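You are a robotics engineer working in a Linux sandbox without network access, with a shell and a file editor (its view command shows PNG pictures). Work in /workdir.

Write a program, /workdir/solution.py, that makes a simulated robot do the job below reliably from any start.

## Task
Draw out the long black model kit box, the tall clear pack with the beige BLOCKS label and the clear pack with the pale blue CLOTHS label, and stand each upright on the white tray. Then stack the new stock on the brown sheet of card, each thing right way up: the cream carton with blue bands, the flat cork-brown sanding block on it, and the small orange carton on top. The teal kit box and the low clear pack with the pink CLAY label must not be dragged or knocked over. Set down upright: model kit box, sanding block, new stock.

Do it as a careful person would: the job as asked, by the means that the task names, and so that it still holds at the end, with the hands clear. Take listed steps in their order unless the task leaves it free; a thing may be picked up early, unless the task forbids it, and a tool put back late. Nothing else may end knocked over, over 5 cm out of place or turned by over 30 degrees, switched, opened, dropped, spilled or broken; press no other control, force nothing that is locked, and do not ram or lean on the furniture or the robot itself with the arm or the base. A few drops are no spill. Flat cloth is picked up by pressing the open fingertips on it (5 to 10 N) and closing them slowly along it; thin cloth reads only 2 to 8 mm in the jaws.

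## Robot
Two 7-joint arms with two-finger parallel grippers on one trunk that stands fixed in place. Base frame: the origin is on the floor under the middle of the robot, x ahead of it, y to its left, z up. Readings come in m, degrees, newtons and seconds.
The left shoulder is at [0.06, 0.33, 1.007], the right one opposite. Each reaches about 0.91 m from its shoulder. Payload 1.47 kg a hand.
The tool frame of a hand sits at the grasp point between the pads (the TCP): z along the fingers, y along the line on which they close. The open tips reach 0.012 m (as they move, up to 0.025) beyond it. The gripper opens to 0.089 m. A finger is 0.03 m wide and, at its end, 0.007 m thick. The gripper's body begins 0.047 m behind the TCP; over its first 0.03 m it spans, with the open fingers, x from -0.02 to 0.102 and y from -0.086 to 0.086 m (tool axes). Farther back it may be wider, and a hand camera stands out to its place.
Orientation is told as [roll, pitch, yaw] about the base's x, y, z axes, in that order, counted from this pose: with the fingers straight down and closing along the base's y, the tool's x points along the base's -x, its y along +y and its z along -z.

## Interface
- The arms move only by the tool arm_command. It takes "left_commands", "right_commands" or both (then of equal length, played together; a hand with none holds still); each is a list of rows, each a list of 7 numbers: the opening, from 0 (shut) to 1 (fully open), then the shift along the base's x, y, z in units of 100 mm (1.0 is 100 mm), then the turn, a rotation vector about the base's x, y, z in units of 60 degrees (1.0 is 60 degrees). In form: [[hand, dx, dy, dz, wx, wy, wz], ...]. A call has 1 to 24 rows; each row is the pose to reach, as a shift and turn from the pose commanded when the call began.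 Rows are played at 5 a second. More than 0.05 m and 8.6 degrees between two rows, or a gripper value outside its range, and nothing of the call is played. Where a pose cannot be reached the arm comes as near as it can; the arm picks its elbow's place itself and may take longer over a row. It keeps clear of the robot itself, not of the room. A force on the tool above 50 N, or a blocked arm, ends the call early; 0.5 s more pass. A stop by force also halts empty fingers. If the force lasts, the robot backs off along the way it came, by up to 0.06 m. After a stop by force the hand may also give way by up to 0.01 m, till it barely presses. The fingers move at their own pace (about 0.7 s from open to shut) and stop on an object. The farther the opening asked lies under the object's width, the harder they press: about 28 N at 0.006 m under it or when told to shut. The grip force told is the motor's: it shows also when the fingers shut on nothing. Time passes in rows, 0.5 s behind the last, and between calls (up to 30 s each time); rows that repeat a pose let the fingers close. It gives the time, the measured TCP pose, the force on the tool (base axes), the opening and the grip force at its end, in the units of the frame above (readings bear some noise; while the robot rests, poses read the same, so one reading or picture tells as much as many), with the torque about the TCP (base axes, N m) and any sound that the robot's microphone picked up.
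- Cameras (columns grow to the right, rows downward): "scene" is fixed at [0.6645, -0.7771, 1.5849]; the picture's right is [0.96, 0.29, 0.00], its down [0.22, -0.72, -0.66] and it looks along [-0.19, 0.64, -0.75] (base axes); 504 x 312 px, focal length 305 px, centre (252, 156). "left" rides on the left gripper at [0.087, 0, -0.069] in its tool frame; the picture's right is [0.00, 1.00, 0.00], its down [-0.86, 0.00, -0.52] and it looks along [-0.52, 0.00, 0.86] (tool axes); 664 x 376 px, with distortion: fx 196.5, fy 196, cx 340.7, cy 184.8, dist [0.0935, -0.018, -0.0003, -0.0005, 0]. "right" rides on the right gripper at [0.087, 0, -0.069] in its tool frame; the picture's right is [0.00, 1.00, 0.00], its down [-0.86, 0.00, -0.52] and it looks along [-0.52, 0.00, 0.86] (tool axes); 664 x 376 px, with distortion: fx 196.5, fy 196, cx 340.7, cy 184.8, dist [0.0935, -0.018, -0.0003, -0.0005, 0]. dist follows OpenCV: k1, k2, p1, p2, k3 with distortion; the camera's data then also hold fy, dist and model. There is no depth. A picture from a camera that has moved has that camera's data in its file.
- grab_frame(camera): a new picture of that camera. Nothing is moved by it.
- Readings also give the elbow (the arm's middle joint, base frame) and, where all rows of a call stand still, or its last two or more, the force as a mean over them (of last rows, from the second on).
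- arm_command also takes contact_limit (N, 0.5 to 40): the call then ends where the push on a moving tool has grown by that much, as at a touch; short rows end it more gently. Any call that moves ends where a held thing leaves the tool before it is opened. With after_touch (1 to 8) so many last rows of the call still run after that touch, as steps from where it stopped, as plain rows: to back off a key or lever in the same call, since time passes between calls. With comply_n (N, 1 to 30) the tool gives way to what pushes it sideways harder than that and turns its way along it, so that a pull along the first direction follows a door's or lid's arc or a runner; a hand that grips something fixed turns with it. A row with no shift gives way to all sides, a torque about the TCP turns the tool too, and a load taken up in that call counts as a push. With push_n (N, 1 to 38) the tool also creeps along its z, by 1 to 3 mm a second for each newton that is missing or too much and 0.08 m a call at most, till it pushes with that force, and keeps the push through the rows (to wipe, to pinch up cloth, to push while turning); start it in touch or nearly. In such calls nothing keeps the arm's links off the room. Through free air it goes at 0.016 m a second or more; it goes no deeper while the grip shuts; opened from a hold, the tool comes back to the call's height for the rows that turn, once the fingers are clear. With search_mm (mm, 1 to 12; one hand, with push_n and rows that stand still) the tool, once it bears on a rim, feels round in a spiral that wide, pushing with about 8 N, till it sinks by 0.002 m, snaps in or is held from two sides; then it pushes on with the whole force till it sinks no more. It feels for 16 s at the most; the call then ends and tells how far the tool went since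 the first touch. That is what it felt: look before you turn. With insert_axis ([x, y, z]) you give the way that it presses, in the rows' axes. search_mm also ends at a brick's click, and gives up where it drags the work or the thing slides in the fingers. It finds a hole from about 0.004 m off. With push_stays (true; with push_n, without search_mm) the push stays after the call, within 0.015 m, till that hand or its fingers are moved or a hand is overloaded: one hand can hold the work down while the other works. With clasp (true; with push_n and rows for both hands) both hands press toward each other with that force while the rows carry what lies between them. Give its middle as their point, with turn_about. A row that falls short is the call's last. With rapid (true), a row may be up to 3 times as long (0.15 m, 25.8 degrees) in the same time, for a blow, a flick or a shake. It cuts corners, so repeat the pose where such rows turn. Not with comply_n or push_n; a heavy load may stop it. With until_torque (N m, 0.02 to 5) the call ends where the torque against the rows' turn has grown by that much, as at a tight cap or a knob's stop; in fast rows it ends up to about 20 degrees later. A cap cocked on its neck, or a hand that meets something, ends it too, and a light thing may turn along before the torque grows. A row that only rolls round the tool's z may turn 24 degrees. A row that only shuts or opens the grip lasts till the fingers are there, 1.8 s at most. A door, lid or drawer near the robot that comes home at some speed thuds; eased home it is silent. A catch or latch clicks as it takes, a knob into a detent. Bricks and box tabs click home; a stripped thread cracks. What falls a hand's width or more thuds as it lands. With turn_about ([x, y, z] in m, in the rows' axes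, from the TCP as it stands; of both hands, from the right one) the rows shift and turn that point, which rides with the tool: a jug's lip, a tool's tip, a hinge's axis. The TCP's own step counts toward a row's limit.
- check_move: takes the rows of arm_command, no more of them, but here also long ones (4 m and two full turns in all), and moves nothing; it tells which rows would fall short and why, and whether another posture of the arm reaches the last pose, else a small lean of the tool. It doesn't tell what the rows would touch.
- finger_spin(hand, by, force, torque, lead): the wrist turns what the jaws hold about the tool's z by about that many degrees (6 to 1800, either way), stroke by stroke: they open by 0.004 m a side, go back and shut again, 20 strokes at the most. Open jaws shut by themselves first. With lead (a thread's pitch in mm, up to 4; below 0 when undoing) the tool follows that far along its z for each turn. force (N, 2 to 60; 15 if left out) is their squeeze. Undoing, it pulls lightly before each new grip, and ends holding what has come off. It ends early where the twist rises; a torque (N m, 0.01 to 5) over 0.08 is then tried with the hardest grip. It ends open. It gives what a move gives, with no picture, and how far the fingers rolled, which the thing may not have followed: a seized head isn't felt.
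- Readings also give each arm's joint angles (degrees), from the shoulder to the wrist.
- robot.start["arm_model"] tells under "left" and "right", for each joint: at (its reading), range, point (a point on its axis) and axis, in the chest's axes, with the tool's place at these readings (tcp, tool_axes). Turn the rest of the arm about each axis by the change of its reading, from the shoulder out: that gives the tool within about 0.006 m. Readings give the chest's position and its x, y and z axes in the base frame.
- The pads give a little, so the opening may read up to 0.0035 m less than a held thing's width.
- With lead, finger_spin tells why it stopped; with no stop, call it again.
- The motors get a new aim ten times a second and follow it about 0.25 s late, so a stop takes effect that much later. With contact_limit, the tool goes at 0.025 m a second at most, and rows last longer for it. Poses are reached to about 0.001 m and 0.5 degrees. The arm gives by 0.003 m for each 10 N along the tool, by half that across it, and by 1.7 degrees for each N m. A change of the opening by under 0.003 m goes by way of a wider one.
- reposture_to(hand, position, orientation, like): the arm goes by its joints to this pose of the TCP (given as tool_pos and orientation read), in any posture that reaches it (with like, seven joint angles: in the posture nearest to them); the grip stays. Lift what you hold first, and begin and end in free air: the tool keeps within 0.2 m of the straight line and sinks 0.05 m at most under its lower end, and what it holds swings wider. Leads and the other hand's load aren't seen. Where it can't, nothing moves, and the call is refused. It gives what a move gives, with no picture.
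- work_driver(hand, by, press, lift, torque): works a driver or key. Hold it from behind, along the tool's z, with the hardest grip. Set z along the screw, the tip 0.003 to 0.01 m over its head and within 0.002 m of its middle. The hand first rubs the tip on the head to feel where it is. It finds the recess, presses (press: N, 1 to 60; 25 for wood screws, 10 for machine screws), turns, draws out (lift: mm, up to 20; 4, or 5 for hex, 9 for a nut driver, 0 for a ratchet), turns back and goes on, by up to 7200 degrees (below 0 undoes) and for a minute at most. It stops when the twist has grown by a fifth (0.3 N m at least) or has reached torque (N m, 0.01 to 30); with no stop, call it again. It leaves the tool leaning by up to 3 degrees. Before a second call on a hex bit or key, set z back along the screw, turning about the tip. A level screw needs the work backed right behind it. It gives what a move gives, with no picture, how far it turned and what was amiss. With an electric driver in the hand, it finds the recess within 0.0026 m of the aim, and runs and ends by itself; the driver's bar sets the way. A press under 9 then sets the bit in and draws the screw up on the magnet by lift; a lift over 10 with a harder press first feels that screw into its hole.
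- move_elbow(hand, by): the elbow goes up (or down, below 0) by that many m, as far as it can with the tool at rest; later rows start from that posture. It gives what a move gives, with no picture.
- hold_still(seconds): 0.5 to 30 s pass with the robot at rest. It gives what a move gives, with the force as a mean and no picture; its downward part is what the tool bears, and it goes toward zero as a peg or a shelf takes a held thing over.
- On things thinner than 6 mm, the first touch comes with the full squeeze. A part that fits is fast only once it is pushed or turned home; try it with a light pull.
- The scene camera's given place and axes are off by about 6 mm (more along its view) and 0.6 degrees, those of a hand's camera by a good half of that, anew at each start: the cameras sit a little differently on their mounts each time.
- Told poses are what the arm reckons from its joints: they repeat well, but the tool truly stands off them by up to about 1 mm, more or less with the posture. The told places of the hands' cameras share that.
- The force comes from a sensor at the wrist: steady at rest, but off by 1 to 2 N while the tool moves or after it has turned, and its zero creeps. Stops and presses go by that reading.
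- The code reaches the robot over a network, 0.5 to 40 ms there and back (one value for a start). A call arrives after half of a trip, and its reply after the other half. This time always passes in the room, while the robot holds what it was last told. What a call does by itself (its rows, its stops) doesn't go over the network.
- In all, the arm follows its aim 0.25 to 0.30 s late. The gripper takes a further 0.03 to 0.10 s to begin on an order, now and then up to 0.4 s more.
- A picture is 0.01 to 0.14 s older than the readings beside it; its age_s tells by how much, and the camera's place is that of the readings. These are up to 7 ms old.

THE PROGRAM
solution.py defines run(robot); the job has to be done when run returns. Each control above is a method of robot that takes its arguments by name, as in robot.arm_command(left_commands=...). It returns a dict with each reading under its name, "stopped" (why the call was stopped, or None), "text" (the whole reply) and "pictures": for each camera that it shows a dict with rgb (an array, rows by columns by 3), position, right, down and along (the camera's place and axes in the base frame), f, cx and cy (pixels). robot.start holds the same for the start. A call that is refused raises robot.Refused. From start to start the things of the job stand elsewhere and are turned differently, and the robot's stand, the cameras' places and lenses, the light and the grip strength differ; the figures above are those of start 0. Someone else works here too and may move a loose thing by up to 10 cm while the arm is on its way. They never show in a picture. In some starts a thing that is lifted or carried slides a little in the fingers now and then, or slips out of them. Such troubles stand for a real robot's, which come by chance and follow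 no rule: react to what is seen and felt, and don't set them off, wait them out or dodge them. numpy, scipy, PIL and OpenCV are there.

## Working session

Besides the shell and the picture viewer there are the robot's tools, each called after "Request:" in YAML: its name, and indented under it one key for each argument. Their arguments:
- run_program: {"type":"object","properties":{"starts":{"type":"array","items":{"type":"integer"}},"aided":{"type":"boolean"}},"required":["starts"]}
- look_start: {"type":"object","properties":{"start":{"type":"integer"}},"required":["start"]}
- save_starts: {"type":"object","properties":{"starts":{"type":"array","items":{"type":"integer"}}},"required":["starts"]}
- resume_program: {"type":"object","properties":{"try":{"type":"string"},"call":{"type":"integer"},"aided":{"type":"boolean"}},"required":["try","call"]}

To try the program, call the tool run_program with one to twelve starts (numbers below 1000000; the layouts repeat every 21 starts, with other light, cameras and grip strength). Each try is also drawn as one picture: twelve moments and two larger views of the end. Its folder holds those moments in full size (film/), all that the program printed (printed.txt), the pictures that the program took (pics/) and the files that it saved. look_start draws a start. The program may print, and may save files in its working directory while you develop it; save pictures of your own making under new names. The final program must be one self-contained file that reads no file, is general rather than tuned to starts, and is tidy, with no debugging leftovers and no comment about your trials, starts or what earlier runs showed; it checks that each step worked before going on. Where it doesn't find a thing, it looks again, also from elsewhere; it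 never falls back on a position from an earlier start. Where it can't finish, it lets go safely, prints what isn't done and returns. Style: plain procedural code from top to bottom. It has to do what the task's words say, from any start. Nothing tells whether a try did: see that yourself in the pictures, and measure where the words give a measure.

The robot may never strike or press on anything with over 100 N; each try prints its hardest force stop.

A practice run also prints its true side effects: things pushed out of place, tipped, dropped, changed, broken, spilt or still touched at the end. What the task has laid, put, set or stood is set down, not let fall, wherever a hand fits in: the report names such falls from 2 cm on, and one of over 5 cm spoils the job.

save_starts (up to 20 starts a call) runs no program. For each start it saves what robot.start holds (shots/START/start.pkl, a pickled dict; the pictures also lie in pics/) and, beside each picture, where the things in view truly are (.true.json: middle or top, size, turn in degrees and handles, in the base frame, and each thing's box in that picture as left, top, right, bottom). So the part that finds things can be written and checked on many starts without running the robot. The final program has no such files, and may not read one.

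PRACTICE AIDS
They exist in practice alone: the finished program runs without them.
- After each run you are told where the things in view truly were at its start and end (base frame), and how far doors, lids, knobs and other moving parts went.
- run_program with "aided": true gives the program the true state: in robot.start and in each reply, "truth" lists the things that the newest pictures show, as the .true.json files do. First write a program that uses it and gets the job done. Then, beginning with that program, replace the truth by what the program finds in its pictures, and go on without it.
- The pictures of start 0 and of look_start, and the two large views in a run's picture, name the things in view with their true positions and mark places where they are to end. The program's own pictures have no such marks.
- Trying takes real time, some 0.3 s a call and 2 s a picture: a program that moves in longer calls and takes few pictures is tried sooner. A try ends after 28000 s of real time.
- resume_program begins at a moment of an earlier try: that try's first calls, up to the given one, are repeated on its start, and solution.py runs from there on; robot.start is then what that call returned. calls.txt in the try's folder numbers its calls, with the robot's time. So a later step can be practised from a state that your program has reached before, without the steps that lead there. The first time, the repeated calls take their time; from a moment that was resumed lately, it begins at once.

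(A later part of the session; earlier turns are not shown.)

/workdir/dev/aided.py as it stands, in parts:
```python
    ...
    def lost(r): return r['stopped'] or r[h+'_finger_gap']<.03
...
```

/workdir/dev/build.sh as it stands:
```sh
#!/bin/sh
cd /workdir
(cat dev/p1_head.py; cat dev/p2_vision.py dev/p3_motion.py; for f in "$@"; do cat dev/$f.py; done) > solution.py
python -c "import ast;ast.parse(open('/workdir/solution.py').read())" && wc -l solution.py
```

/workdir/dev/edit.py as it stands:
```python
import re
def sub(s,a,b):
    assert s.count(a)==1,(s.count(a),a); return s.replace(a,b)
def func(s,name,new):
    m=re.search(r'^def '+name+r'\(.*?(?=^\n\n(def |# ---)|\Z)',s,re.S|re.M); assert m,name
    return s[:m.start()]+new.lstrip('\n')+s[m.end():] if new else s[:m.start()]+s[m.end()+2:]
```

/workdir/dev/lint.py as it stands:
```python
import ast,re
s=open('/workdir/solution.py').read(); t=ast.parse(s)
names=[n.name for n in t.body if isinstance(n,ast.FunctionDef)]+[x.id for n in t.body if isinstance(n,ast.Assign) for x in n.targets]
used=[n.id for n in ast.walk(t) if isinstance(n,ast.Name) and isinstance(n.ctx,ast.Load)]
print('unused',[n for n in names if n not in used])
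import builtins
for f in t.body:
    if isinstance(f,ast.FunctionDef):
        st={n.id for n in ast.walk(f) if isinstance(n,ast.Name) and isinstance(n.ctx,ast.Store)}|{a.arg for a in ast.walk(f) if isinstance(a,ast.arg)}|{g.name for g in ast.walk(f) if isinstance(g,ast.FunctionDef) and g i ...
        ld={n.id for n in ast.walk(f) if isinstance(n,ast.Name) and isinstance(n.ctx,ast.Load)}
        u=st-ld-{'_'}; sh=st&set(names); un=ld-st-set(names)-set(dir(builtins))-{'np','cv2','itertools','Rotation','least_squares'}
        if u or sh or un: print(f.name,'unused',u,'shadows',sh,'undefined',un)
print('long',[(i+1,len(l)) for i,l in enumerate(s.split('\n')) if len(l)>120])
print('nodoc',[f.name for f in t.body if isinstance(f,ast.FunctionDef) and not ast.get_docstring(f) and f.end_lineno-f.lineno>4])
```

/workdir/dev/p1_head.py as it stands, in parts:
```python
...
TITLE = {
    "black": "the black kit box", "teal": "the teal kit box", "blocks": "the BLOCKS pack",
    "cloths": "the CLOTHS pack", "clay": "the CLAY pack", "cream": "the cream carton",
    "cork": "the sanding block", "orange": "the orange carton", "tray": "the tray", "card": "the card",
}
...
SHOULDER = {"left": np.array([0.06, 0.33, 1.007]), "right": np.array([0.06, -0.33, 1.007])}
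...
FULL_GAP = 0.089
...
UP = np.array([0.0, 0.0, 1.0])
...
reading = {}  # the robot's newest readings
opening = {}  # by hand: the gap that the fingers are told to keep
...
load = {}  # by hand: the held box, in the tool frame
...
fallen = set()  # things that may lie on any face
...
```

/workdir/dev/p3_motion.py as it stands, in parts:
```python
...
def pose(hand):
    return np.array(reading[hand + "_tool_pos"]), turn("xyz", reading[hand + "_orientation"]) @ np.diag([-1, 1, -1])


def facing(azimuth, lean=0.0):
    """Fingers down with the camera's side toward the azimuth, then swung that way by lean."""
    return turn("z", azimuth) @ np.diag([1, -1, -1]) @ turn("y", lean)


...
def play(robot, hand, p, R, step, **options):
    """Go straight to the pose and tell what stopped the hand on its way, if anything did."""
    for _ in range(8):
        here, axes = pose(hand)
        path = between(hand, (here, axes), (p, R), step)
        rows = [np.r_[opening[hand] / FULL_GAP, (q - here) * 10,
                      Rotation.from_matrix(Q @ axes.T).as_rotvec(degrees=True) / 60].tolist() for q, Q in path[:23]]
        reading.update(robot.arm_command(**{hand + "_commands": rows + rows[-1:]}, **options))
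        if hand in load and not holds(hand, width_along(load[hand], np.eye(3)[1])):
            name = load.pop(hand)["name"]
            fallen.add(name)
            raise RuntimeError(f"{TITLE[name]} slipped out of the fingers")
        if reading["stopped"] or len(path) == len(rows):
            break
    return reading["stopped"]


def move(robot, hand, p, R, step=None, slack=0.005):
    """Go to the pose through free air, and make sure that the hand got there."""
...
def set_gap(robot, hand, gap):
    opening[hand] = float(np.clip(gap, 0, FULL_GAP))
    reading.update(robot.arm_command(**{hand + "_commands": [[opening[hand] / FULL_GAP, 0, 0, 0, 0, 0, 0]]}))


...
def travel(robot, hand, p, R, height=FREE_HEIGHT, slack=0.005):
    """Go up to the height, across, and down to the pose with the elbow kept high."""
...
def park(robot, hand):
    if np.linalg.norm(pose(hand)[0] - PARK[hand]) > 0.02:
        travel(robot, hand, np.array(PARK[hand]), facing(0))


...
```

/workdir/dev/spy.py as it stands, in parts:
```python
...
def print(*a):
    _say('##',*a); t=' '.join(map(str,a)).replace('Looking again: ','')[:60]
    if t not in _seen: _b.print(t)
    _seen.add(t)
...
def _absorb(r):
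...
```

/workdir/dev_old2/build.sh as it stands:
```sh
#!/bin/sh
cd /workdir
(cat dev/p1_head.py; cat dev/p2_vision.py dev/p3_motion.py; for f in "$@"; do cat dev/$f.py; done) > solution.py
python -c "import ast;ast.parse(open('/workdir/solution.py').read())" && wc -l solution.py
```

```bash
cd /workdir && python - <<'E'
exec(open('dev/edit.py').read())
s=open('dev/p3_motion.py').read()
s=sub(s,'''            name = load.pop(hand)["name"]
            fallen.add(name)
            raise RuntimeError(f"{TITLE[name]} slipped out of the fingers")''','''            lost = load.pop(hand)
            opening[hand] = lost["gap"]
            fallen.add(lost["name"])
            raise RuntimeError(f"{TITLE[lost['name']]} slipped out of the fingers")''')
open('dev/p3_motion.py','w').write(s)
E
dev/build.sh && python dev/lint.py
```

```text
1351 solution.py
unused ['run']
work unused set() shadows set() undefined {'trouble'}
run unused set() shadows set() undefined {'trouble'}
long []
nodoc ['look']
```

Request:
run_program:
  starts: [240,241,242,243,244,245,246,247,248,249,250,251]
  aided: false

```text
start 240: the program ran to its end; ended at 284 s after 152 calls; force stops 0; side effects: none; picture: runs/020_start240/film.png
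truly, at the start (base frame, m): model kit box middle [0.52, -0.028, 0.892], turned -90.0 degrees; drying tray middle [0.56, -0.361, 0.806], turned 0.0 degrees; sanding block pack middle [0.505, -0.096, 0.859], turned -90.0 degrees; cloth pack middle [0.515, -0.156, 0.844], turned -90.0 degrees; putty box middle [0.461, 0.197, 0.838], turned -40.0 degrees; cardboard sheet middle [0.55, -0.05, 0.802], turned 0.0 degrees; sanding block middle [0.628, 0.191, 0.815], turned 98.0 degrees; sanding sponge pack middle [0.514, 0.403, 0.822], turned 123.0 degrees; model kit box middle [0.58, 0.055, 0.894], turned -90.0 degrees; clay pack middle [0.52, -0.215, 0.823], turned 0.0 degrees; printed cockpit middle [0.77, 0.16, 0.814], turned -70.0 degrees; printed turret middle [0.77, 0.24, 0.817], turned -70.0 degrees; steel parts tray middle [0.77, 0.2, 0.81], turned -88.0 degrees; turret print middle [0.79, -0.018, 0.921], turned -90.0 degrees; printed cockpit middle [0.72, 0.42, 0.812], turned -90.0 degrees
truly, at the end (base frame, m): model kit box middle [0.558, -0.424, 0.892], turned -89.0 degrees; drying tray middle [0.56, -0.361, 0.806], turned 0.0 degrees; sanding block pack middle [0.63, -0.291, 0.859], turned -90.0 degrees; cloth pack middle [0.49, -0.289, 0.844], turned -90.0 degrees; putty box middle [0.516, -0.088, 0.842], turned 0.0 degrees; cardboard sheet middle [0.55, -0.05, 0.802], turned 0.0 degrees; sanding block middle [0.513, -0.089, 0.895], turned 0.0 degrees; sanding sponge pack middle [0.514, -0.088, 0.932], turned 90.0 degrees; model kit box middle [0.58, 0.055, 0.894], turned -90.0 degrees; clay pack middle [0.52, -0.215, 0.823], turned 0.0 degrees; support raft middle [0.45, -0.6, 0.812], turned -90.0 degrees; printed hull middle [0.55, -0.65, 0.815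], turned -90.0 degrees
truly, parts that move: curing chamber door turns from 0 (shut) to 115 (open) degrees: 0 at the start, 0 to 0 on the way, 0 at the end
The job is done.

start 241: the program ran to its end; ended at 307 s after 169 calls; force stops 0; side effects: none; picture: runs/020_start241/film.png
truly, at the start (base frame, m): model kit box middle [0.47, 0.022, 0.892], turned -90.0 degrees; drying tray middle [0.51, -0.311, 0.806], turned 0.0 degrees; sanding block pack middle [0.455, -0.046, 0.859], turned -90.0 degrees; cloth pack middle [0.465, -0.106, 0.844], turned -90.0 degrees; putty box middle [0.437, 0.28, 0.838], turned -58.0 degrees; cardboard sheet middle [0.5, 0.0, 0.802], turned 0.0 degrees; sanding block middle [0.558, 0.241, 0.815], turned -84.0 degrees; sanding sponge pack middle [0.463, 0.434, 0.822], turned -33.0 degrees; model kit box middle [0.53, 0.105, 0.894], turned -90.0 degrees; clay pack middle [0.47, -0.165, 0.823], turned 0.0 degrees; cockpit print middle [0.74, -0.03, 0.918], turned -90.0 degrees; loaded build plate middle [0.74, 0.0, 0.856], turned -90.0 degrees; turret print middle [0.74, 0.032, 0.921], turned -90.0 degrees; support raft middle [0.4, -0.55, 0.812], turned -90.0 degrees
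truly, at the end (base frame, m): model kit box middle [0.51, -0.376, 0.892], turned -90.0 degrees; drying tray middle [0.51, -0.311, 0.806], turned 0.0 degrees; sanding block pack middle [0.58, -0.241, 0.859], turned -90.0 degrees; cloth pack middle [0.441, -0.242, 0.844], turned -90.0 degrees; putty box middle [0.461, -0.041, 0.842], turned 0.0 degrees; cardboard sheet middle [0.5, 0.0, 0.802], turned 0.0 degrees; sanding block middle [0.467, -0.042, 0.895], turned 180.0 degrees; sanding sponge pack middle [0.465, -0.042, 0.932], turned -90.0 degrees; model kit box middle [0.53, 0.105, 0.894], turned -90.0 degrees; clay pack middle [0.47, -0.166, 0.823], turned 0.0 degrees; support raft middle [0.4, -0.55, 0.812], turned -90.0 degrees; printed hull middle [0.5, -0.6, 0.815], turned -90.0 degrees; printed cockpit middle [0.67, 0.47, 0.812], turned -90.0 degrees; masking tape middle [0.64, -0.575, 0.809], turned -90.0 degrees
truly, parts that move: curing chamber door turns from 0 (shut) to 115 (open) degrees: 0 at the start, 0 to 0 on the way, 0 at the end
Looking again: the orange carton slipped out of the fingers
The job is done.

start 242: the program ran to its end; ended at 283 s after 154 calls; force stops 0; side effects: none; picture: runs/020_start242/film.png
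truly, at the start (base frame, m): model kit box middle [0.57, -0.028, 0.892], turned -90.0 degrees; drying tray middle [0.61, -0.361, 0.806], turned 0.0 degrees; sanding block pack middle [0.555, -0.096, 0.859], turned -90.0 degrees; cloth pack middle [0.565, -0.156, 0.844], turned -90.0 degrees; putty box middle [0.537, 0.184, 0.838], turned 11.0 degrees; cardboard sheet middle [0.6, -0.05, 0.802], turned 0.0 degrees; sanding block middle [0.684, 0.274, 0.815], turned 67.0 degrees; sanding sponge pack middle [0.59, 0.469, 0.822], turned 121.0 degrees; model kit box middle [0.63, 0.055, 0.894], turned -90.0 degrees; clay pack middle [0.57, -0.215, 0.823], turned 0.0 degrees; printed turret middle [0.82, 0.24, 0.817], turned -70.0 degrees; printed cockpit middle [0.82, 0.16, 0.814], turned -70.0 degrees; steel parts tray middle [0.82, 0.2, 0.81], turned -88.0 degrees; printed cockpit middle [0.77, 0.42, 0.812], turned -90.0 degrees
truly, at the end (base frame, m): model kit box middle [0.608, -0.426, 0.892], turned -90.0 degrees; drying tray middle [0.61, -0.361, 0.806], turned 0.0 degrees; sanding block pack middle [0.679, -0.291, 0.859], turned -90.0 degrees; cloth pack middle [0.539, -0.291, 0.844], turned -90.0 degrees; putty box middle [0.566, -0.089, 0.842], turned 0.0 degrees; cardboard sheet middle [0.6, -0.05, 0.802], turned 0.0 degrees; sanding block middle [0.565, -0.089, 0.895], turned 0.0 degrees; sanding sponge pack middle [0.565, -0.089, 0.932], turned 90.0 degrees; model kit box middle [0.63, 0.055, 0.894], turned -90.0 degrees; clay pack middle [0.57, -0.216, 0.823], turned 0.0 degrees; support raft middle [0.5, -0.6, 0.812], turned -90.0 degrees; printed hull middle [0.6, -0.65, 0.815], turned -90.0 degrees
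truly, parts that move: curing chamber door turns from 0 (shut) to 115 (open) degrees: 0 at the start, 0 to 0 on the way, 0 at the end
The job is done.

start 243: the program ran to its end; ended at 170 s after 74 calls; force stops 0; side effects: kit tender tipped; kit tender is still touched; picture: runs/020_start243/film.png
truly, at the start (base frame, m): model kit box middle [0.52, 0.022, 0.892], turned -90.0 degrees; drying tray middle [0.56, -0.311, 0.806], turned 0.0 degrees; sanding block pack middle [0.505, -0.046, 0.859], turned -90.0 degrees; cloth pack middle [0.515, -0.106, 0.844], turned -90.0 degrees; putty box middle [0.492, 0.284, 0.838], turned 175.0 degrees; cardboard sheet middle [0.55, 0.0, 0.802], turned 0.0 degrees; sanding block middle [0.624, 0.375, 0.815], turned 125.0 degrees; sanding sponge pack middle [0.504, 0.447, 0.822], turned 37.0 degrees; model kit box middle [0.58, 0.105, 0.894], turned -90.0 degrees; clay pack middle [0.52, -0.165, 0.823], turned 0.0 degrees; cockpit print middle [0.79, -0.03, 0.918], turned -90.0 degrees; loaded build plate middle [0.79, 0.0, 0.856], turned -90.0 degrees; turret print middle [0.79, 0.032, 0.921], turned -90.0 degrees
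truly, at the end (base frame, m): model kit box middle [0.29, 0.023, 0.822], turned -90.0 degrees; drying tray middle [0.56, -0.311, 0.806], turned 0.0 degrees; sanding block pack middle [0.505, -0.046, 0.859], turned -89.0 degrees; cloth pack middle [0.515, -0.106, 0.844], turned -90.0 degrees; putty box middle [0.492, 0.284, 0.838], turned 175.0 degrees; cardboard sheet middle [0.55, 0.0, 0.802], turned 0.0 degrees; sanding block middle [0.624, 0.375, 0.815], turned 125.0 degrees; sanding sponge pack middle [0.504, 0.447, 0.822], turned 37.0 degrees; model kit box middle [0.58, 0.105, 0.894], turned -90.0 degrees; clay pack middle [0.52, -0.165, 0.823], turned 0.0 degrees; support raft middle [0.45, -0.55, 0.812], turned -90.0 degrees
truly, parts that move: curing chamber door turns from 0 (shut) to 115 (open) degrees: 0 at the start, 0 to 0 on the way, 0 at the end
Looking again: the black kit box slipped out of the fingers
Not found: the black kit box
Not done: the black kit box on the tray; the BLOCKS pack on the tray; the CLOTHS pack on the tray; the cream carton on the card; the sanding block on the cream carton; the orange carton on the sanding block

start 244: the program ran to its end; ended at 290 s after 152 calls; force stops 0; side effects: none; picture: runs/020_start244/film.png
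truly, at the start (base frame, m): model kit box middle [0.47, -0.028, 0.892], turned -90.0 degrees; drying tray middle [0.51, -0.361, 0.806], turned 0.0 degrees; sanding block pack middle [0.455, -0.096, 0.859], turned -90.0 degrees; cloth pack middle [0.465, -0.156, 0.844], turned -90.0 degrees; putty box middle [0.399, 0.196, 0.838], turned -102.0 degrees; cardboard sheet middle [0.5, -0.05, 0.802], turned 0.0 degrees; sanding block middle [0.57, 0.283, 0.815], turned 3.0 degrees; sanding sponge pack middle [0.42, 0.499, 0.822], turned -136.0 degrees; model kit box middle [0.53, 0.055, 0.894], turned -90.0 degrees; clay pack middle [0.47, -0.215, 0.823], turned 0.0 degrees; printed turret middle [0.72, 0.24, 0.817], turned -70.0 degrees; printed cockpit middle [0.72, 0.16, 0.814], turned -70.0 degrees; steel parts tray middle [0.72, 0.2, 0.81], turned -88.0 degrees; printed cockpit middle [0.67, 0.42, 0.812], turned -90.0 degrees; turret print middle [0.74, -0.018, 0.921], turned -90.0 degrees
truly, at the end (base frame, m): model kit box middle [0.51, -0.425, 0.892], turned -90.0 degrees; drying tray middle [0.51, -0.361, 0.806], turned 0.0 degrees; sanding block pack middle [0.58, -0.289, 0.859], turned -89.0 degrees; cloth pack middle [0.439, -0.29, 0.844], turned -90.0 degrees; putty box middle [0.466, -0.09, 0.842], turned 180.0 degrees; cardboard sheet middle [0.5, -0.05, 0.802], turned 0.0 degrees; sanding block middle [0.464, -0.09, 0.895], turned 0.0 degrees; sanding sponge pack middle [0.463, -0.089, 0.932], turned -90.0 degrees; model kit box middle [0.53, 0.055, 0.894], turned -90.0 degrees; clay pack middle [0.47, -0.215, 0.823], turned 0.0 degrees; support raft middle [0.4, -0.6, 0.812], turned -90.0 degrees; printed hull middle [0.5, -0.65, 0.815],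 turned -90.0 degrees; printed cockpit middle [0.67, 0.42, 0.812], turned -90.0 degrees; printed collar middle [0.67, 0.51, 0.813], turned -50.0 degrees; masking tape middle [0.64, -0.625, 0.809], turned -90.0 degrees
truly, parts that move: curing chamber door turns from 0 (shut) to 115 (open) degrees: 0 at the start, 0 to 0 on the way, 0 at the end; kitchen scale tare button slides from 0 (shut) to 2 (open) mm: -0 at the start, -0 to -0 on the way, -0 at the end
The job is done.

start 245: the program ran to its end; ended at 365 s after 203 calls; force stops 0; side effects: none; picture: runs/020_start245/film.png
truly, at the start (base frame, m): model kit box middle [0.57, 0.072, 0.892], turned -90.0 degrees; drying tray middle [0.61, -0.261, 0.806], turned 0.0 degrees; sanding block pack middle [0.555, 0.004, 0.859], turned -90.0 degrees; cloth pack middle [0.565, -0.056, 0.844], turned -90.0 degrees; putty box middle [0.525, 0.511, 0.838], turned -11.0 degrees; cardboard sheet middle [0.6, 0.05, 0.802], turned 0.0 degrees; sanding block middle [0.67, 0.256, 0.815], turned -5.0 degrees; sanding sponge pack middle [0.664, 0.627, 0.822], turned -113.0 degrees; model kit box middle [0.63, 0.155, 0.894], turned -90.0 degrees; clay pack middle [0.57, -0.115, 0.823], turned 0.0 degrees
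truly, at the end (base frame, m): model kit box middle [0.61, -0.324, 0.892], turned -90.0 degrees; drying tray middle [0.61, -0.261, 0.806], turned 0.0 degrees; sanding block pack middle [0.678, -0.191, 0.859], turned -90.0 degrees; cloth pack middle [0.54, -0.189, 0.844], turned -90.0 degrees; putty box middle [0.565, 0.01, 0.842], turned 0.0 degrees; cardboard sheet middle [0.6, 0.05, 0.802], turned 0.0 degrees; sanding block middle [0.566, 0.01, 0.895], turned 0.0 degrees; sanding sponge pack middle [0.565, 0.011, 0.932], turned -90.0 degrees; model kit box middle [0.63, 0.156, 0.894], turned -91.0 degrees; clay pack middle [0.57, -0.115, 0.823], turned 0.0 degrees; support raft middle [0.5, -0.5, 0.812], turned -90.0 degrees; printed hull middle [0.6, -0.55, 0.815], turned -90.0 degrees
truly, parts that move: curing chamber door turns from 0 (shut) to 115 (open) degrees: 0 at the start, 0 to 0 on the way, 0 at the end
Looking again: the sanding block slipped out of the fingers
Looking again: the sanding block slipped out of the fingers
The job is done.

start 246: the program ran to its end; ended at 340 s after 183 calls; force stops 0; side effects: none; picture: runs/020_start246/film.png
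truly, at the start (base frame, m): model kit box middle [0.47, 0.022, 0.892], turned -90.0 degrees; drying tray middle [0.51, -0.311, 0.806], turned 0.0 degrees; sanding block pack middle [0.455, -0.046, 0.859], turned -90.0 degrees; cloth pack middle [0.465, -0.106, 0.844], turned -90.0 degrees; putty box middle [0.465, 0.392, 0.838], turned -172.0 degrees; cardboard sheet middle [0.5, 0.0, 0.802], turned 0.0 degrees; sanding block middle [0.563, 0.213, 0.815], turned -165.0 degrees; sanding sponge pack middle [0.443, 0.484, 0.822], turned 103.0 degrees; model kit box middle [0.53, 0.105, 0.894], turned -90.0 degrees; clay pack middle [0.47, -0.165, 0.823], turned 0.0 degrees; printed cockpit middle [0.72, 0.21, 0.814], turned -70.0 degrees; printed turret middle [0.72, 0.29, 0.817], turned -70.0 degrees; steel parts tray middle [0.72, 0.25, 0.81], turned -88.0 degrees; turret print middle [0.74, 0.032, 0.921], turned -90.0 degrees; cockpit print middle [0.74, -0.03, 0.918], turned -90.0 degrees; loaded build plate middle [0.74, 0.0, 0.856], turned -90.0 degrees
truly, at the end (base frame, m): model kit box middle [0.51, -0.375, 0.892], turned -90.0 degrees; drying tray middle [0.51, -0.311, 0.806], turned 0.0 degrees; sanding block pack middle [0.579, -0.242, 0.859], turned -90.0 degrees; cloth pack middle [0.439, -0.24, 0.844], turned -90.0 degrees; putty box middle [0.466, -0.038, 0.842], turned 180.0 degrees; cardboard sheet middle [0.5, 0.0, 0.802], turned 0.0 degrees; sanding block middle [0.465, -0.038, 0.895], turned 180.0 degrees; sanding sponge pack middle [0.466, -0.039, 0.932], turned 90.0 degrees; model kit box middle [0.53, 0.105, 0.894], turned -90.0 degrees; clay pack middle [0.47, -0.165, 0.823], turned 0.0 degrees; support raft middle [0.4, -0.55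, 0.812], turned -90.0 degrees; printed hull middle [0.5, -0.6, 0.815], turned -90.0 degrees; printed cockpit middle [0.67, 0.47, 0.812], turned -90.0 degrees; masking tape middle [0.64, -0.575, 0.809], turned -90.0 degrees
truly, parts that move: curing chamber door turns from 0 (shut) to 115 (open) degrees: 0 at the start, 0 to 0 on the way, 0 at the end
Looking again: the sanding block slipped out of the fingers
The job is done.

start 247: the program ran to its end; ended at 429 s after 229 calls; force stops 0; side effects: none; picture: runs/020_start247/film.png
truly, at the start (base frame, m): model kit box middle [0.52, 0.022, 0.892], turned -90.0 degrees; drying tray middle [0.56, -0.311, 0.806], turned 0.0 degrees; sanding block pack middle [0.653, -0.095, 0.859], turned -11.0 degrees; cloth pack middle [0.472, -0.073, 0.844], turned -79.0 degrees; putty box middle [0.448, 0.354, 0.838], turned -147.0 degrees; cardboard sheet middle [0.55, 0.0, 0.802], turned 0.0 degrees; sanding block middle [0.617, 0.311, 0.815], turned -122.0 degrees; sanding sponge pack middle [0.431, 0.545, 0.822], turned 30.0 degrees; model kit box middle [0.58, 0.105, 0.894], turned -90.0 degrees; clay pack middle [0.52, -0.166, 0.823], turned 0.0 degrees; turret print middle [0.79, 0.032, 0.921], turned -90.0 degrees
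truly, at the end (base frame, m): model kit box middle [0.559, -0.374, 0.892], turned -90.0 degrees; drying tray middle [0.56, -0.311, 0.806], turned 0.0 degrees; sanding block pack middle [0.628, -0.24, 0.859], turned -90.0 degrees; cloth pack middle [0.489, -0.259, 0.844], turned 0.0 degrees; putty box middle [0.516, -0.039, 0.842], turned 180.0 degrees; cardboard sheet middle [0.55, 0.0, 0.802], turned 0.0 degrees; sanding block middle [0.516, -0.04, 0.895], turned 179.0 degrees; sanding sponge pack middle [0.517, -0.039, 0.932], turned 90.0 degrees; model kit box middle [0.58, 0.105, 0.894], turned -90.0 degrees; clay pack middle [0.52, -0.166, 0.823], turned 0.0 degrees; support raft middle [0.45, -0.55, 0.812], turned -90.0 degrees; printed hull middle [0.55, -0.6, 0.815], turned -90.0 degrees
truly, parts that move: curing chamber door turns from 0 (shut) to 115 (open) degrees: 0 at the start, 0 to 0 on the way, 0 at the end; kitchen scale tare button slides from 0 (shut) to 2 (open) mm: -0 at the start, -0 to -0 on the way, -0 at the end
Looking again: the black kit box slipped out of the fingers
Looking again: the sanding block slipped out of the fingers
Looking again: the sanding block is not where it was
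Looking again: the sanding block slipped out of the fingers
The job is done.

start 248: the program ran to its end; ended at 288 s after 152 calls; force stops 0; side effects: none; picture: runs/020_start248/film.png
truly, at the start (base frame, m): model kit box middle [0.52, 0.022, 0.892], turned -90.0 degrees; drying tray middle [0.56, -0.311, 0.806], turned 0.0 degrees; sanding block pack middle [0.505, -0.046, 0.859], turned -90.0 degrees; cloth pack middle [0.515, -0.106, 0.844], turned -90.0 degrees; putty box middle [0.532, 0.257, 0.838], turned 85.0 degrees; cardboard sheet middle [0.55, 0.0, 0.802], turned 0.0 degrees; sanding block middle [0.638, 0.23, 0.815], turned -67.0 degrees; sanding sponge pack middle [0.472, 0.523, 0.822], turned -59.0 degrees; model kit box middle [0.58, 0.105, 0.894], turned -90.0 degrees; clay pack middle [0.52, -0.165, 0.823], turned 0.0 degrees
truly, at the end (base frame, m): model kit box middle [0.559, -0.375, 0.892], turned -90.0 degrees; drying tray middle [0.56, -0.311, 0.806], turned 0.0 degrees; sanding block pack middle [0.63, -0.24, 0.859], turned -90.0 degrees; cloth pack middle [0.489, -0.24, 0.844], turned -90.0 degrees; putty box middle [0.516, -0.039, 0.842], turned 0.0 degrees; cardboard sheet middle [0.55, 0.0, 0.802], turned 0.0 degrees; sanding block middle [0.517, -0.039, 0.895], turned 180.0 degrees; sanding sponge pack middle [0.514, -0.038, 0.932], turned -90.0 degrees; model kit box middle [0.58, 0.105, 0.894], turned -90.0 degrees; clay pack middle [0.52, -0.165, 0.823], turned 0.0 degrees; support raft middle [0.45, -0.55, 0.812], turned -90.0 degrees; printed hull middle [0.55, -0.6, 0.815], turned -90.0 degrees
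truly, parts that move: curing chamber door turns from 0 (shut) to 115 (open) degrees: 0 at the start, 0 to 0 on the way, 0 at the end
The job is done.

start 249: the program ran to its end; ended at 281 s after 151 calls; force stops 0; side effects: none; picture: runs/020_start249/film.png
truly, at the start (base frame, m): model kit box middle [0.57, 0.022, 0.892], turned -90.0 degrees; drying tray middle [0.61, -0.311, 0.806], turned 0.0 degrees; sanding block pack middle [0.555, -0.046, 0.859], turned -90.0 degrees; cloth pack middle [0.565, -0.106, 0.844], turned -90.0 degrees; putty box middle [0.487, 0.254, 0.838], turned -9.0 degrees; cardboard sheet middle [0.6, 0.0, 0.802], turned 0.0 degrees; sanding block middle [0.672, 0.379, 0.815], turned 21.0 degrees; sanding sponge pack middle [0.486, 0.401, 0.822], turned -29.0 degrees; model kit box middle [0.63, 0.105, 0.894], turned -90.0 degrees; clay pack middle [0.57, -0.165, 0.823], turned 0.0 degrees
truly, at the end (base frame, m): model kit box middle [0.609, -0.373, 0.892], turned -90.0 degrees; drying tray middle [0.61, -0.311, 0.806], turned 0.0 degrees; sanding block pack middle [0.679, -0.24, 0.859], turned -90.0 degrees; cloth pack middle [0.54, -0.237, 0.844], turned -90.0 degrees; putty box middle [0.567, -0.038, 0.842], turned 0.0 degrees; cardboard sheet middle [0.6, 0.0, 0.802], turned 0.0 degrees; sanding block middle [0.566, -0.038, 0.895], turned 0.0 degrees; sanding sponge pack middle [0.566, -0.038, 0.932], turned -90.0 degrees; model kit box middle [0.63, 0.105, 0.894], turned -90.0 degrees; clay pack middle [0.57, -0.165, 0.823], turned 0.0 degrees; support raft middle [0.5, -0.55, 0.812], turned -90.0 degrees; printed hull middle [0.6, -0.6, 0.815], turned -90.0 degrees
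The job is done.

start 250: the program ran to its end; ended at 281 s after 151 calls; force stops 0; side effects: none; picture: runs/020_start250/film.png
truly, at the start (base frame, m): model kit box middle [0.47, 0.072, 0.892], turned -90.0 degrees; drying tray middle [0.51, -0.261, 0.806], turned 0.0 degrees; sanding block pack middle [0.592, -0.049, 0.859], turned -90.0 degrees; cloth pack middle [0.465, -0.056, 0.844], turned -90.0 degrees; putty box middle [0.481, 0.531, 0.838], turned -173.0 degrees; cardboard sheet middle [0.5, 0.05, 0.802], turned 0.0 degrees; sanding block middle [0.516, 0.332, 0.815], turned 150.0 degrees; sanding sponge pack middle [0.39, 0.283, 0.822], turned 7.0 degrees; model kit box middle [0.53, 0.155, 0.894], turned -90.0 degrees; clay pack middle [0.47, -0.118, 0.823], turned 0.0 degrees; cockpit print middle [0.74, 0.02, 0.918], turned -90.0 degrees; turret print middle [0.74, 0.082, 0.921], turned -90.0 degrees; printed cockpit middle [0.72, 0.26, 0.814], turned -70.0 degrees; loaded build plate middle [0.74, 0.05, 0.856], turned -90.0 degrees; printed turret middle [0.72, 0.34, 0.817], turned -70.0 degrees; steel parts tray middle [0.72, 0.3, 0.81], turned -88.0 degrees
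truly, at the end (base frame, m): model kit box middle [0.508, -0.327, 0.892], turned -90.0 degrees; drying tray middle [0.51, -0.261, 0.806], turned 0.0 degrees; sanding block pack middle [0.58, -0.192, 0.859], turned -90.0 degrees; cloth pack middle [0.441, -0.192, 0.844], turned -90.0 degrees; putty box middle [0.463, 0.01, 0.842], turned 179.0 degrees; cardboard sheet middle [0.5, 0.05, 0.802], turned 0.0 degrees; sanding block middle [0.463, 0.01, 0.895], turned 180.0 degrees; sanding sponge pack middle [0.464, 0.01, 0.932], turned -91.0 degrees; model kit box middle [0.53, 0.155, 0.894], turned -90.0 degrees; clay pack middle [0.47, -0.118, 0.823], turned 0.0 degrees; support raft middle [0.4, -0.5, 0.812], turned -90.0 degrees; printed hull middle [0.5, -0.55, 0.815], turned -90.0 degrees; masking tape middle [0.64, -0.525, 0.809], turned -90.0 degrees; printed cockpit middle [0.67, 0.52, 0.812], turned -90.0 degrees
truly, parts that move: curing chamber door turns from 0 (shut) to 115 (open) degrees: 0 at the start, 0 to 0 on the way, 0 at the end
The job is done.

start 251: the program ran to its end; ended at 283 s after 152 calls; force stops 0; side effects: none; picture: runs/020_start251/film.png
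truly, at the start (base frame, m): model kit box middle [0.52, -0.028, 0.892], turned -90.0 degrees; drying tray middle [0.56, -0.361, 0.806], turned 0.0 degrees; sanding block pack middle [0.505, -0.096, 0.859], turned -90.0 degrees; cloth pack middle [0.515, -0.156, 0.844], turned -90.0 degrees; putty box middle [0.613, 0.342, 0.838], turned 34.0 degrees; cardboard sheet middle [0.55, -0.05, 0.802], turned 0.0 degrees; sanding block middle [0.61, 0.19, 0.815], turned -131.0 degrees; sanding sponge pack middle [0.562, 0.524, 0.822], turned -10.0 degrees; model kit box middle [0.58, 0.055, 0.894], turned -90.0 degrees; clay pack middle [0.52, -0.215, 0.823], turned 0.0 degrees; cockpit print middle [0.79, -0.08, 0.918], turned -90.0 degrees; turret print middle [0.79, -0.018, 0.921], turned -90.0 degrees; loaded build plate middle [0.79, -0.05, 0.856], turned -90.0 degrees
truly, at the end (base frame, m): model kit box middle [0.559, -0.425, 0.892], turned -90.0 degrees; drying tray middle [0.56, -0.361, 0.806], turned 0.0 degrees; sanding block pack middle [0.629, -0.291, 0.859], turned -90.0 degrees; cloth pack middle [0.49, -0.29, 0.844], turned -90.0 degrees; putty box middle [0.515, -0.091, 0.842], turned 0.0 degrees; cardboard sheet middle [0.55, -0.05, 0.802], turned 0.0 degrees; sanding block middle [0.515, -0.091, 0.895], turned 180.0 degrees; sanding sponge pack middle [0.516, -0.091, 0.932], turned -90.0 degrees; model kit box middle [0.58, 0.055, 0.894], turned -90.0 degrees; clay pack middle [0.52, -0.215, 0.823], turned 0.0 degrees; support raft middle [0.45, -0.6, 0.812], turned -90.0 degrees; printed hull middle [0.55, -0.65, 0.815], turned -90.0 degrees
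truly, parts that move: curing chamber door turns from 0 (shut) to 115 (open) degrees: 0 at the start, 0 to 0 on the way, 0 at the end
The job is done.
```

View /workdir/runs/020_start243/film.png

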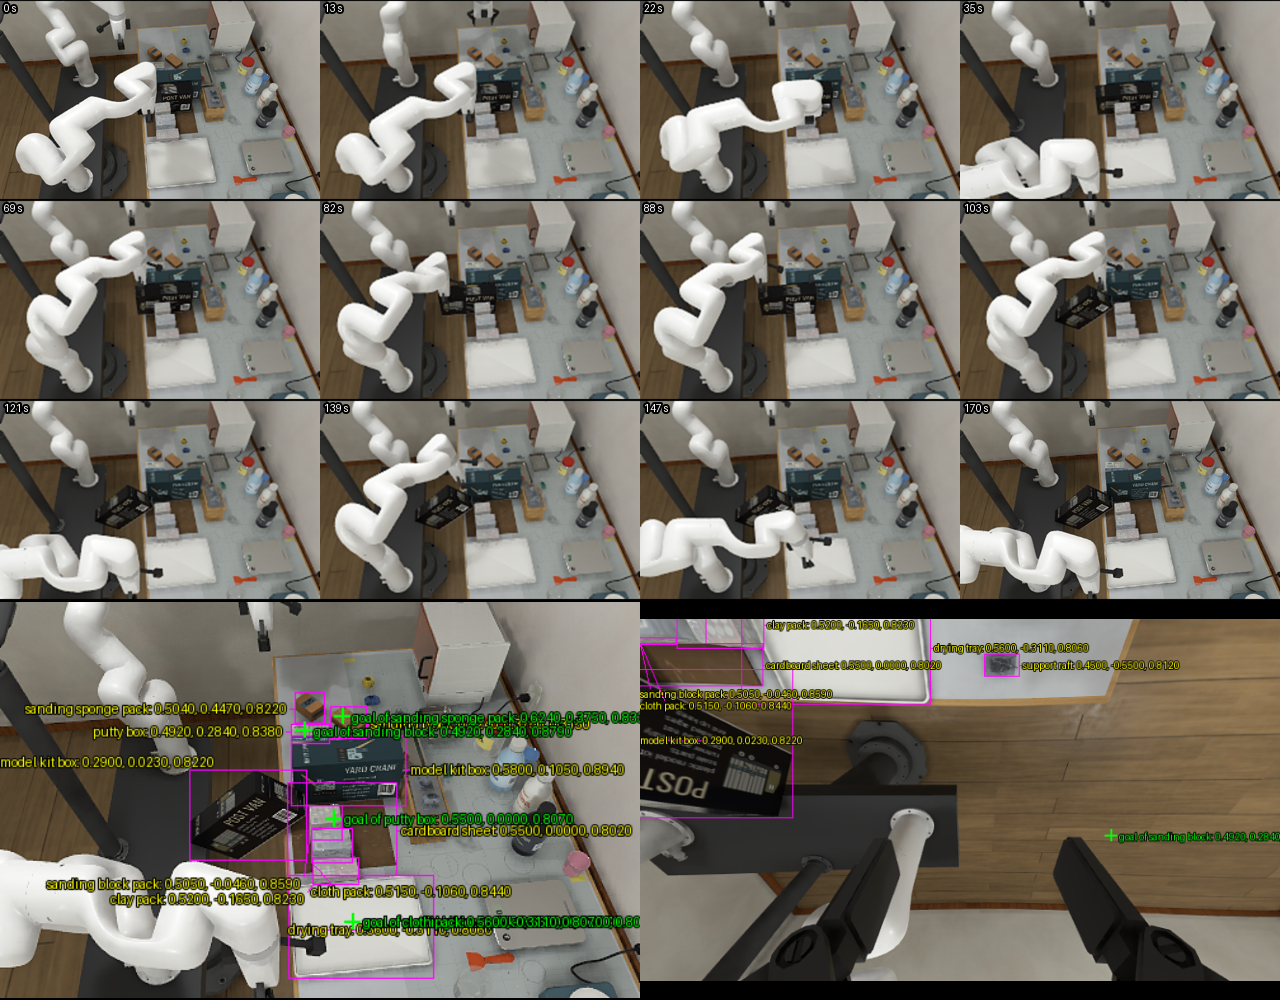

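```bash
cd /workdir && mkdir -p dev_old4 && cp dev/p*.py solution.py dev_old4/ && sed -n 20,50p runs/020_start243/calls.txt | cut -c1-260; ls runs/020_start243 runs/020_start243/pics runs/020_start243/film | head -80
```

```text
20 69.8 s arm_command
21 69.8 s grab_frame
22 71.8 s arm_command
23 76.1 s arm_command
24 77.1 s arm_command
25 78.0 s arm_command
26 79.0 s arm_command
27 82.0 s arm_command
28 83.3 s arm_command
29 84.2 s arm_command
30 86.2 s arm_command
31 86.2 s grab_frame
32 88.1 s arm_command
33 89.5 s arm_command
34 90.4 s arm_command
35 90.4 s grab_frame
36 92.8 s arm_command
37 97.2 s arm_command
38 98.3 s arm_command
39 99.8 s arm_command
40 101.9 s arm_command
41 103.0 s arm_command
42 104.7 s arm_command
43 104.8 s grab_frame
44 106.4 s arm_command
45 106.4 s grab_frame
46 108.0 s arm_command
47 108.1 s grab_frame
48 120.7 s arm_command
49 122.7 s arm_command
50 122.7 s grab_frame
runs/020_start243:
calls.txt
film
film.png
pics
printed.txt
solution.py

runs/020_start243/film:
00_0s.png
01_13s.png
02_22s.png
03_35s.png
04_69s.png
05_82s.png
06_88s.png
07_103s.png
08_121s.png
09_139s.png
10_147s.png
11_170s.png

runs/020_start243/pics:
000_left.json
000_left.png
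000_right.json
000_right.png
000_scene.json
000_scene.png
002_left.json
002_left.png
005_left.json
005_left.png
007_left.json
007_left.png
010_left.json
010_left.png
014_right.json
014_right.png
016_right.json
016_right.png
019_right.json
019_right.png
021_right.json
021_right.png
027_right.json
027_right.png
039_right.json
039_right.png
044_right.json
044_right.png
054_right.json
054_right.png
056_right.json
056_right.png
058_right.json
058_right.png
062_left.json
062_left.png
064_left.json
064_left.png
066_left.json
066_left.png
069_left.json
069_left.png
071_left.json
071_left.png
073_left.json
073_left.png
077_right.json
077_right.png
079_right.json
079_right.png
081_right.json
081_right.png
083_right.json
083_right.png
086_right.json
086_right.png
088_right.json
```

```bash
cd /workdir && cat dev/x_fall.py; ls runs | grep -E '^01[79]'; cat runs/019*/printed.txt | cut -c1-300 | head -40; grep -n -A22 'put_down' runs/017_start218/log.txt | cut -c1-250 | head -40
```

```text
def _run(robot):
    reading.update(robot.start); h='right'
    for hand in SHOULDER: opening[hand]=FULL_GAP
    park(robot,'left'); travel(robot,h,np.array([.45,-.05,1.12]),facing(0))
    _absorb(robot.r.grab_frame(camera='scene'))
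    x0=_T['black']['p'][0]; R=facing(0); out=[]
    def grip(x):
        y=_T['black']['p'][1]; opening[h]=FULL_GAP
        travel(robot,h,np.array([x,y,1.02]),R); move(robot,h,np.array([x,y,.946]),R,.01); set_gap(robot,h,.0745); set_gap(robot,h,0); return pose(h)[0]
    for d,tilt in itertools.product((.05,.06,.07,.078,.087),(0,6)):
        b=_T['black']['p']; p=grip(min(b[0]-.117,x0-.117)); s=np.array([x0-d-b[0],0,0])
        move(robot,h,p+.003*UP,R); move(robot,h,p+.003*UP+s,R,.008); move(robot,h,p+s,R); set_gap(robot,h,FULL_GAP)
        p=grip(x0-.119); move(robot,h,p+.07*UP,facing(0,-tilt)); a=_T['black']['p'][0]
        set_gap(robot,h,.085); move(robot,h,p+.15*UP,R); move(robot,h,p+.15*UP,R)
        _b.print(d,tilt,'held',round(a-x0,3),'ends',round(_T['black']['p'][0]-x0,3),_T['black']['tilt'])
        if _T['black']['tilt']>3: break
017_start124
017_start125
017_start127
017_start129
017_start130
017_start131
017_start218
017_start227
019_start135
019_start137
0.05 0 held -0.053 ends -0.073 0
0.05 6 held -0.056 ends -0.239 36
EV black~49mm@ black~65mm@ black~68mm@ black~22mm@ black~62mm@ black~222mm@ | calls 43 real 96
0.05 0 held -0.051 ends -0.073 0
0.05 6 held -0.059 ends -0.291 147
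EV black~49mm@ black~68mm@ black~71mm@ black~24mm@ black~60mm@ black~245mm@ thud@41 black~641mm@ | calls 42 real 97
72: put_down tray
73-    40 102.0 r [0.35, -0.027, 1.0875] [-0.1, 0.7, -179.9] F [-0.1, -0.2, 1.7] [0.03, 0.0, -0.02] g 0.0 20.3 stopped in row 8 (right hand): the held thing left the tool; the commanded 
74-      T black [0.264, -0.026, 0.854] 0.0 34 inhand [-89.0, -1.0, 232.0] est [32.0, 0.0, 55.0]
75-## Looking again: the black kit box slipped out of the fingers
76- review
77-    41 103.8 r [0.2137, 0.0746, 1.0673] [0.1, 17.6, -175.0] F [0.1, -0.5, -0.3] [0.06, 0.0, 0.03] g 0.0 20.0 
78-    42 shot 11 right
79-    43 105.6 r [0.3049, -0.0486, 1.0703] [-0.1, 18.3, -154.8] F [0.1, -0.1, -0.1] [0.01, 0.01, 0.01] g 0.0 19.8 
80-    44 shot 12 right
81-    45 107.3 r [0.341, -0.1965, 1.07] [0.1, 17.9, -135.4] F [0.1, 0.1, 0.0] [-0.03, 0.02, -0.01] g 0.0 19.9 
82-    46 shot 13 right
83-      V sought_near teal teal 0.58 [-1, 1, 1] 0.4
84-      V sought_near blocks blocks 0.48 [-1, -1, 0] -0.6
85-      V sought_near cloths cloths 0.39 [-1, 0, 0] -0.7
86-      V sought_near card card 0.34 [-2, -1, 0] -0.0
87-      V search black black 0.25 [-78, 86, -16] -2.7
88-      V search blocks blocks 0.45 [-1, -1, 0] -1.1
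89-      V search cloths cloths 0.39 [-2, 0, 0] -0.6
90-      W review ('teal', [-3, -2, 1], -1.2) ('clay', [-4, -2, -3], -0.1) ('cream', [-2, -1, 0], 0.1) ('cork', [-1, -1, 0], -0.3) ('orange', [-1, -1, 1], 0.2) ('tray', [-3, 0, 1], 0.1) ('card', [-2, -1, 0], -0.1)
91-search_bench
92-    47 125.6 r [0.3495, -0.4999, 1.1303] [0.0, 0.1, -179.9] F [0.2, 0.0, -0.1] [-0.01, 0.04, 0.0] g 0.0 20.0 
93-    48 127.6 l [0.4246, 0.6157, 1.0703] [0.0, 18.1, 179.3] F [0.1, 0.7, -0.3] [-0.19, 0.03, -0.02] g 0.0887 0.1 
94-    49 shot 14 left
```

```bash
cd /workdir && grep -l 'black kit box slipped' runs/*/log.txt | tr '\n' ' '; echo; grep -n -B32 -m1 'put_down' runs/017_start218/log.txt | cut -c1-220
```

```text
runs/017_start218/log.txt runs/018_start134/log.txt runs/018_start135/log.txt runs/018_start136/log.txt runs/018_start137/log.txt runs/018_start139/log.txt runs/018_start142/log.txt 
40-    22 72.3 r [0.3506, -0.0288, 1.0158] [-0.1, 0.0, 179.8] F [1.5, -2.7, -2.4] [0.41, 0.27, 0.04] g 0.0887 0.1 
41-    23 76.7 r [0.3511, -0.0282, 0.9457] [-0.1, 0.0, 179.8] F [0.0, 0.0, 0.0] [-0.01, -0.01, 0.0] g 0.0887 0.1 
42-    24 77.7 r [0.3511, -0.0282, 0.9459] [-0.1, 0.0, 179.8] F [0.0, 0.2, 0.1] [0.0, -0.01, 0.0] g 0.0755 10.7 
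43-    25 78.7 r [0.3511, -0.0282, 0.9461] [-0.1, 0.0, 179.9] F [-0.2, -0.2, -0.2] [0.05, -0.29, 0.0] g 0.0752 24.4 
44- draw_out
45-    26 79.7 r [0.3503, -0.0286, 0.9482] [-0.1, -0.5, 179.9] F [-0.4, 0.1, -2.6] [0.01, 0.26, 0.02] g 0.0752 24.5 
46-    27 82.7 r [0.2644, -0.028, 0.9494] [0.2, 0.1, 179.7] F [0.1, -0.1, -3.3] [0.02, 0.41, 0.01] g 0.0752 25.2 
47-      T black [0.383, -0.028, 0.895] 0.0 0 inhand [119.0, -1.0, 55.0] est [116.0, 0.0, 54.0]
48-  lower
49-    28 84.0 r [0.2644, -0.0269, 0.9457] [0.2, 0.8, 179.5] F [-0.1, 0.2, -2.1] [0.04, 0.25, 0.0] g 0.0752 25.2 stopped in row 4 (right hand): the force on the tool changed by as much as 
50-      T black [0.384, -0.028, 0.892] 0.0 0 inhand [119.0, -0.0, 55.0] est [116.0, 0.0, 54.0]
51-  release
52-    29 85.0 r [0.2645, -0.027, 0.9457] [0.0, 0.3, -180.0] F [-0.1, 0.0, 0.0] [0.0, -0.02, 0.0] g 0.0887 0.0 
53-    30 87.0 r [0.2635, -0.0275, 1.0349] [0.0, 0.4, -180.0] F [-0.1, 0.1, -0.1] [-0.02, -0.02, 0.0] g 0.0887 0.0 
54-    31 shot 9 right
55-      V sought_near black black 0.88 [-1, 0, 0] -0.2
56-advance black
57-      G black ([-0.033, -0.0, 0.054], [0.0, 0.0, -1.0], 0.089, np.float64(0.076))
58- grasp black
59-    32 88.3 r [0.2637, -0.0273, 1.0598] [0.0, 0.4, -180.0] F [0.0, 0.1, -0.1] [-0.02, 0.0, 0.01] g 0.0887 0.0 
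60-    33 89.7 r [0.3508, -0.0276, 1.0602] [-0.1, -0.3, 179.6] F [-0.2, -0.2, 0.0] [0.02, -0.03, 0.01] g 0.0887 0.1 
61-    34 90.7 r [0.3496, -0.0285, 1.0349] [0.1, 0.2, -179.9] F [-0.1, 0.1, 0.0] [-0.02, -0.02, 0.0] g 0.0887 0.0 
62-    35 shot 10 right
63-      V sought_near black black 0.72 [-2, 0, 0] -0.3
64-      V sought_near teal teal 0.94 [-1, -1, 1] -0.1
65-      V sought_near blocks blocks 0.47 [-2, -2, 0] 0.0
66-      V sought_near cloths cloths 0.5 [-2, -2, 0] 0.5
67-    36 93.0 r [0.3502, -0.0278, 1.0152] [-0.1, -0.2, 179.6] F [-0.2, 0.2, 0.0] [-0.03, -0.02, 0.0] g 0.0887 0.0 
68-    37 97.4 r [0.3504, -0.0272, 0.9466] [0.1, 0.3, 179.6] F [0.0, -0.3, -0.1] [0.05, 0.0, 0.0] g 0.0887 0.1 
69-    38 98.9 r [0.3506, -0.0277, 0.9468] [0.0, 0.3, -180.0] F [-0.2, -1.0, 2.6] [0.0, 0.02, 0.0] g 0.076 5.6 
70-    39 99.9 r [0.3505, -0.0275, 0.9471] [0.1, 0.2, 180.0] F [0.0, -0.8, 0.9] [0.0, 0.06, 0.0] g 0.0752 24.4 
71-      P [0.507, -0.424, 0.892] [1.0, 0.0, 0.0] load ([32.0, 0.0, 55.0], [0.0, 0.0, -1.0])
72: put_down tray
```

```bash
cd /workdir && cat > dev/x_fall.py <<'E'

def _run(robot):
    reading.update(robot.start); h='right'
    for hand in SHOULDER: opening[hand]=FULL_GAP
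    park(robot,'left'); travel(robot,h,np.array([.45,-.05,1.12]),facing(0))
    _absorb(robot.r.grab_frame(camera='scene'))
    x0=_T['black']['p'][0]; R=facing(0); out=[]
    def grip(x):
        y=_T['black']['p'][1]; opening[h]=FULL_GAP
        travel(robot,h,np.array([x,y,1.02]),R); move(robot,h,np.array([x,y,.946]),R,.01); set_gap(robot,h,.0745); set_gap(robot,h,0); return pose(h)[0]
    for d,tilt in [(.087,t) for t in (20,15,10,6,3,0)]:
        b=_T['black']['p']; p=grip(min(b[0]-.117,x0-.117)); s=np.array([x0-d-b[0],0,0])
        move(robot,h,p+.003*UP,R); move(robot,h,p+.003*UP+s,R,.008); move(robot,h,p+s,R); set_gap(robot,h,FULL_GAP)
        p=grip(x0-.119); move(robot,h,p+.067*UP,facing(0,tilt)); a=_T['black']['p'][0]
        set_gap(robot,h,.085); move(robot,h,p+.15*UP,R); move(robot,h,p+.15*UP,R)
        _b.print(d,tilt,'held',round(a-x0,3),'ends',round(_T['black']['p'][0]-x0,3),_T['black']['tilt'],'teal',_T['teal']['p'],_T['teal']['yaw'])
        if _T['black']['tilt']>3: break
    _ev.clear()
E
dev/build.sh spy x_fall
```

```text
1448 solution.py
```

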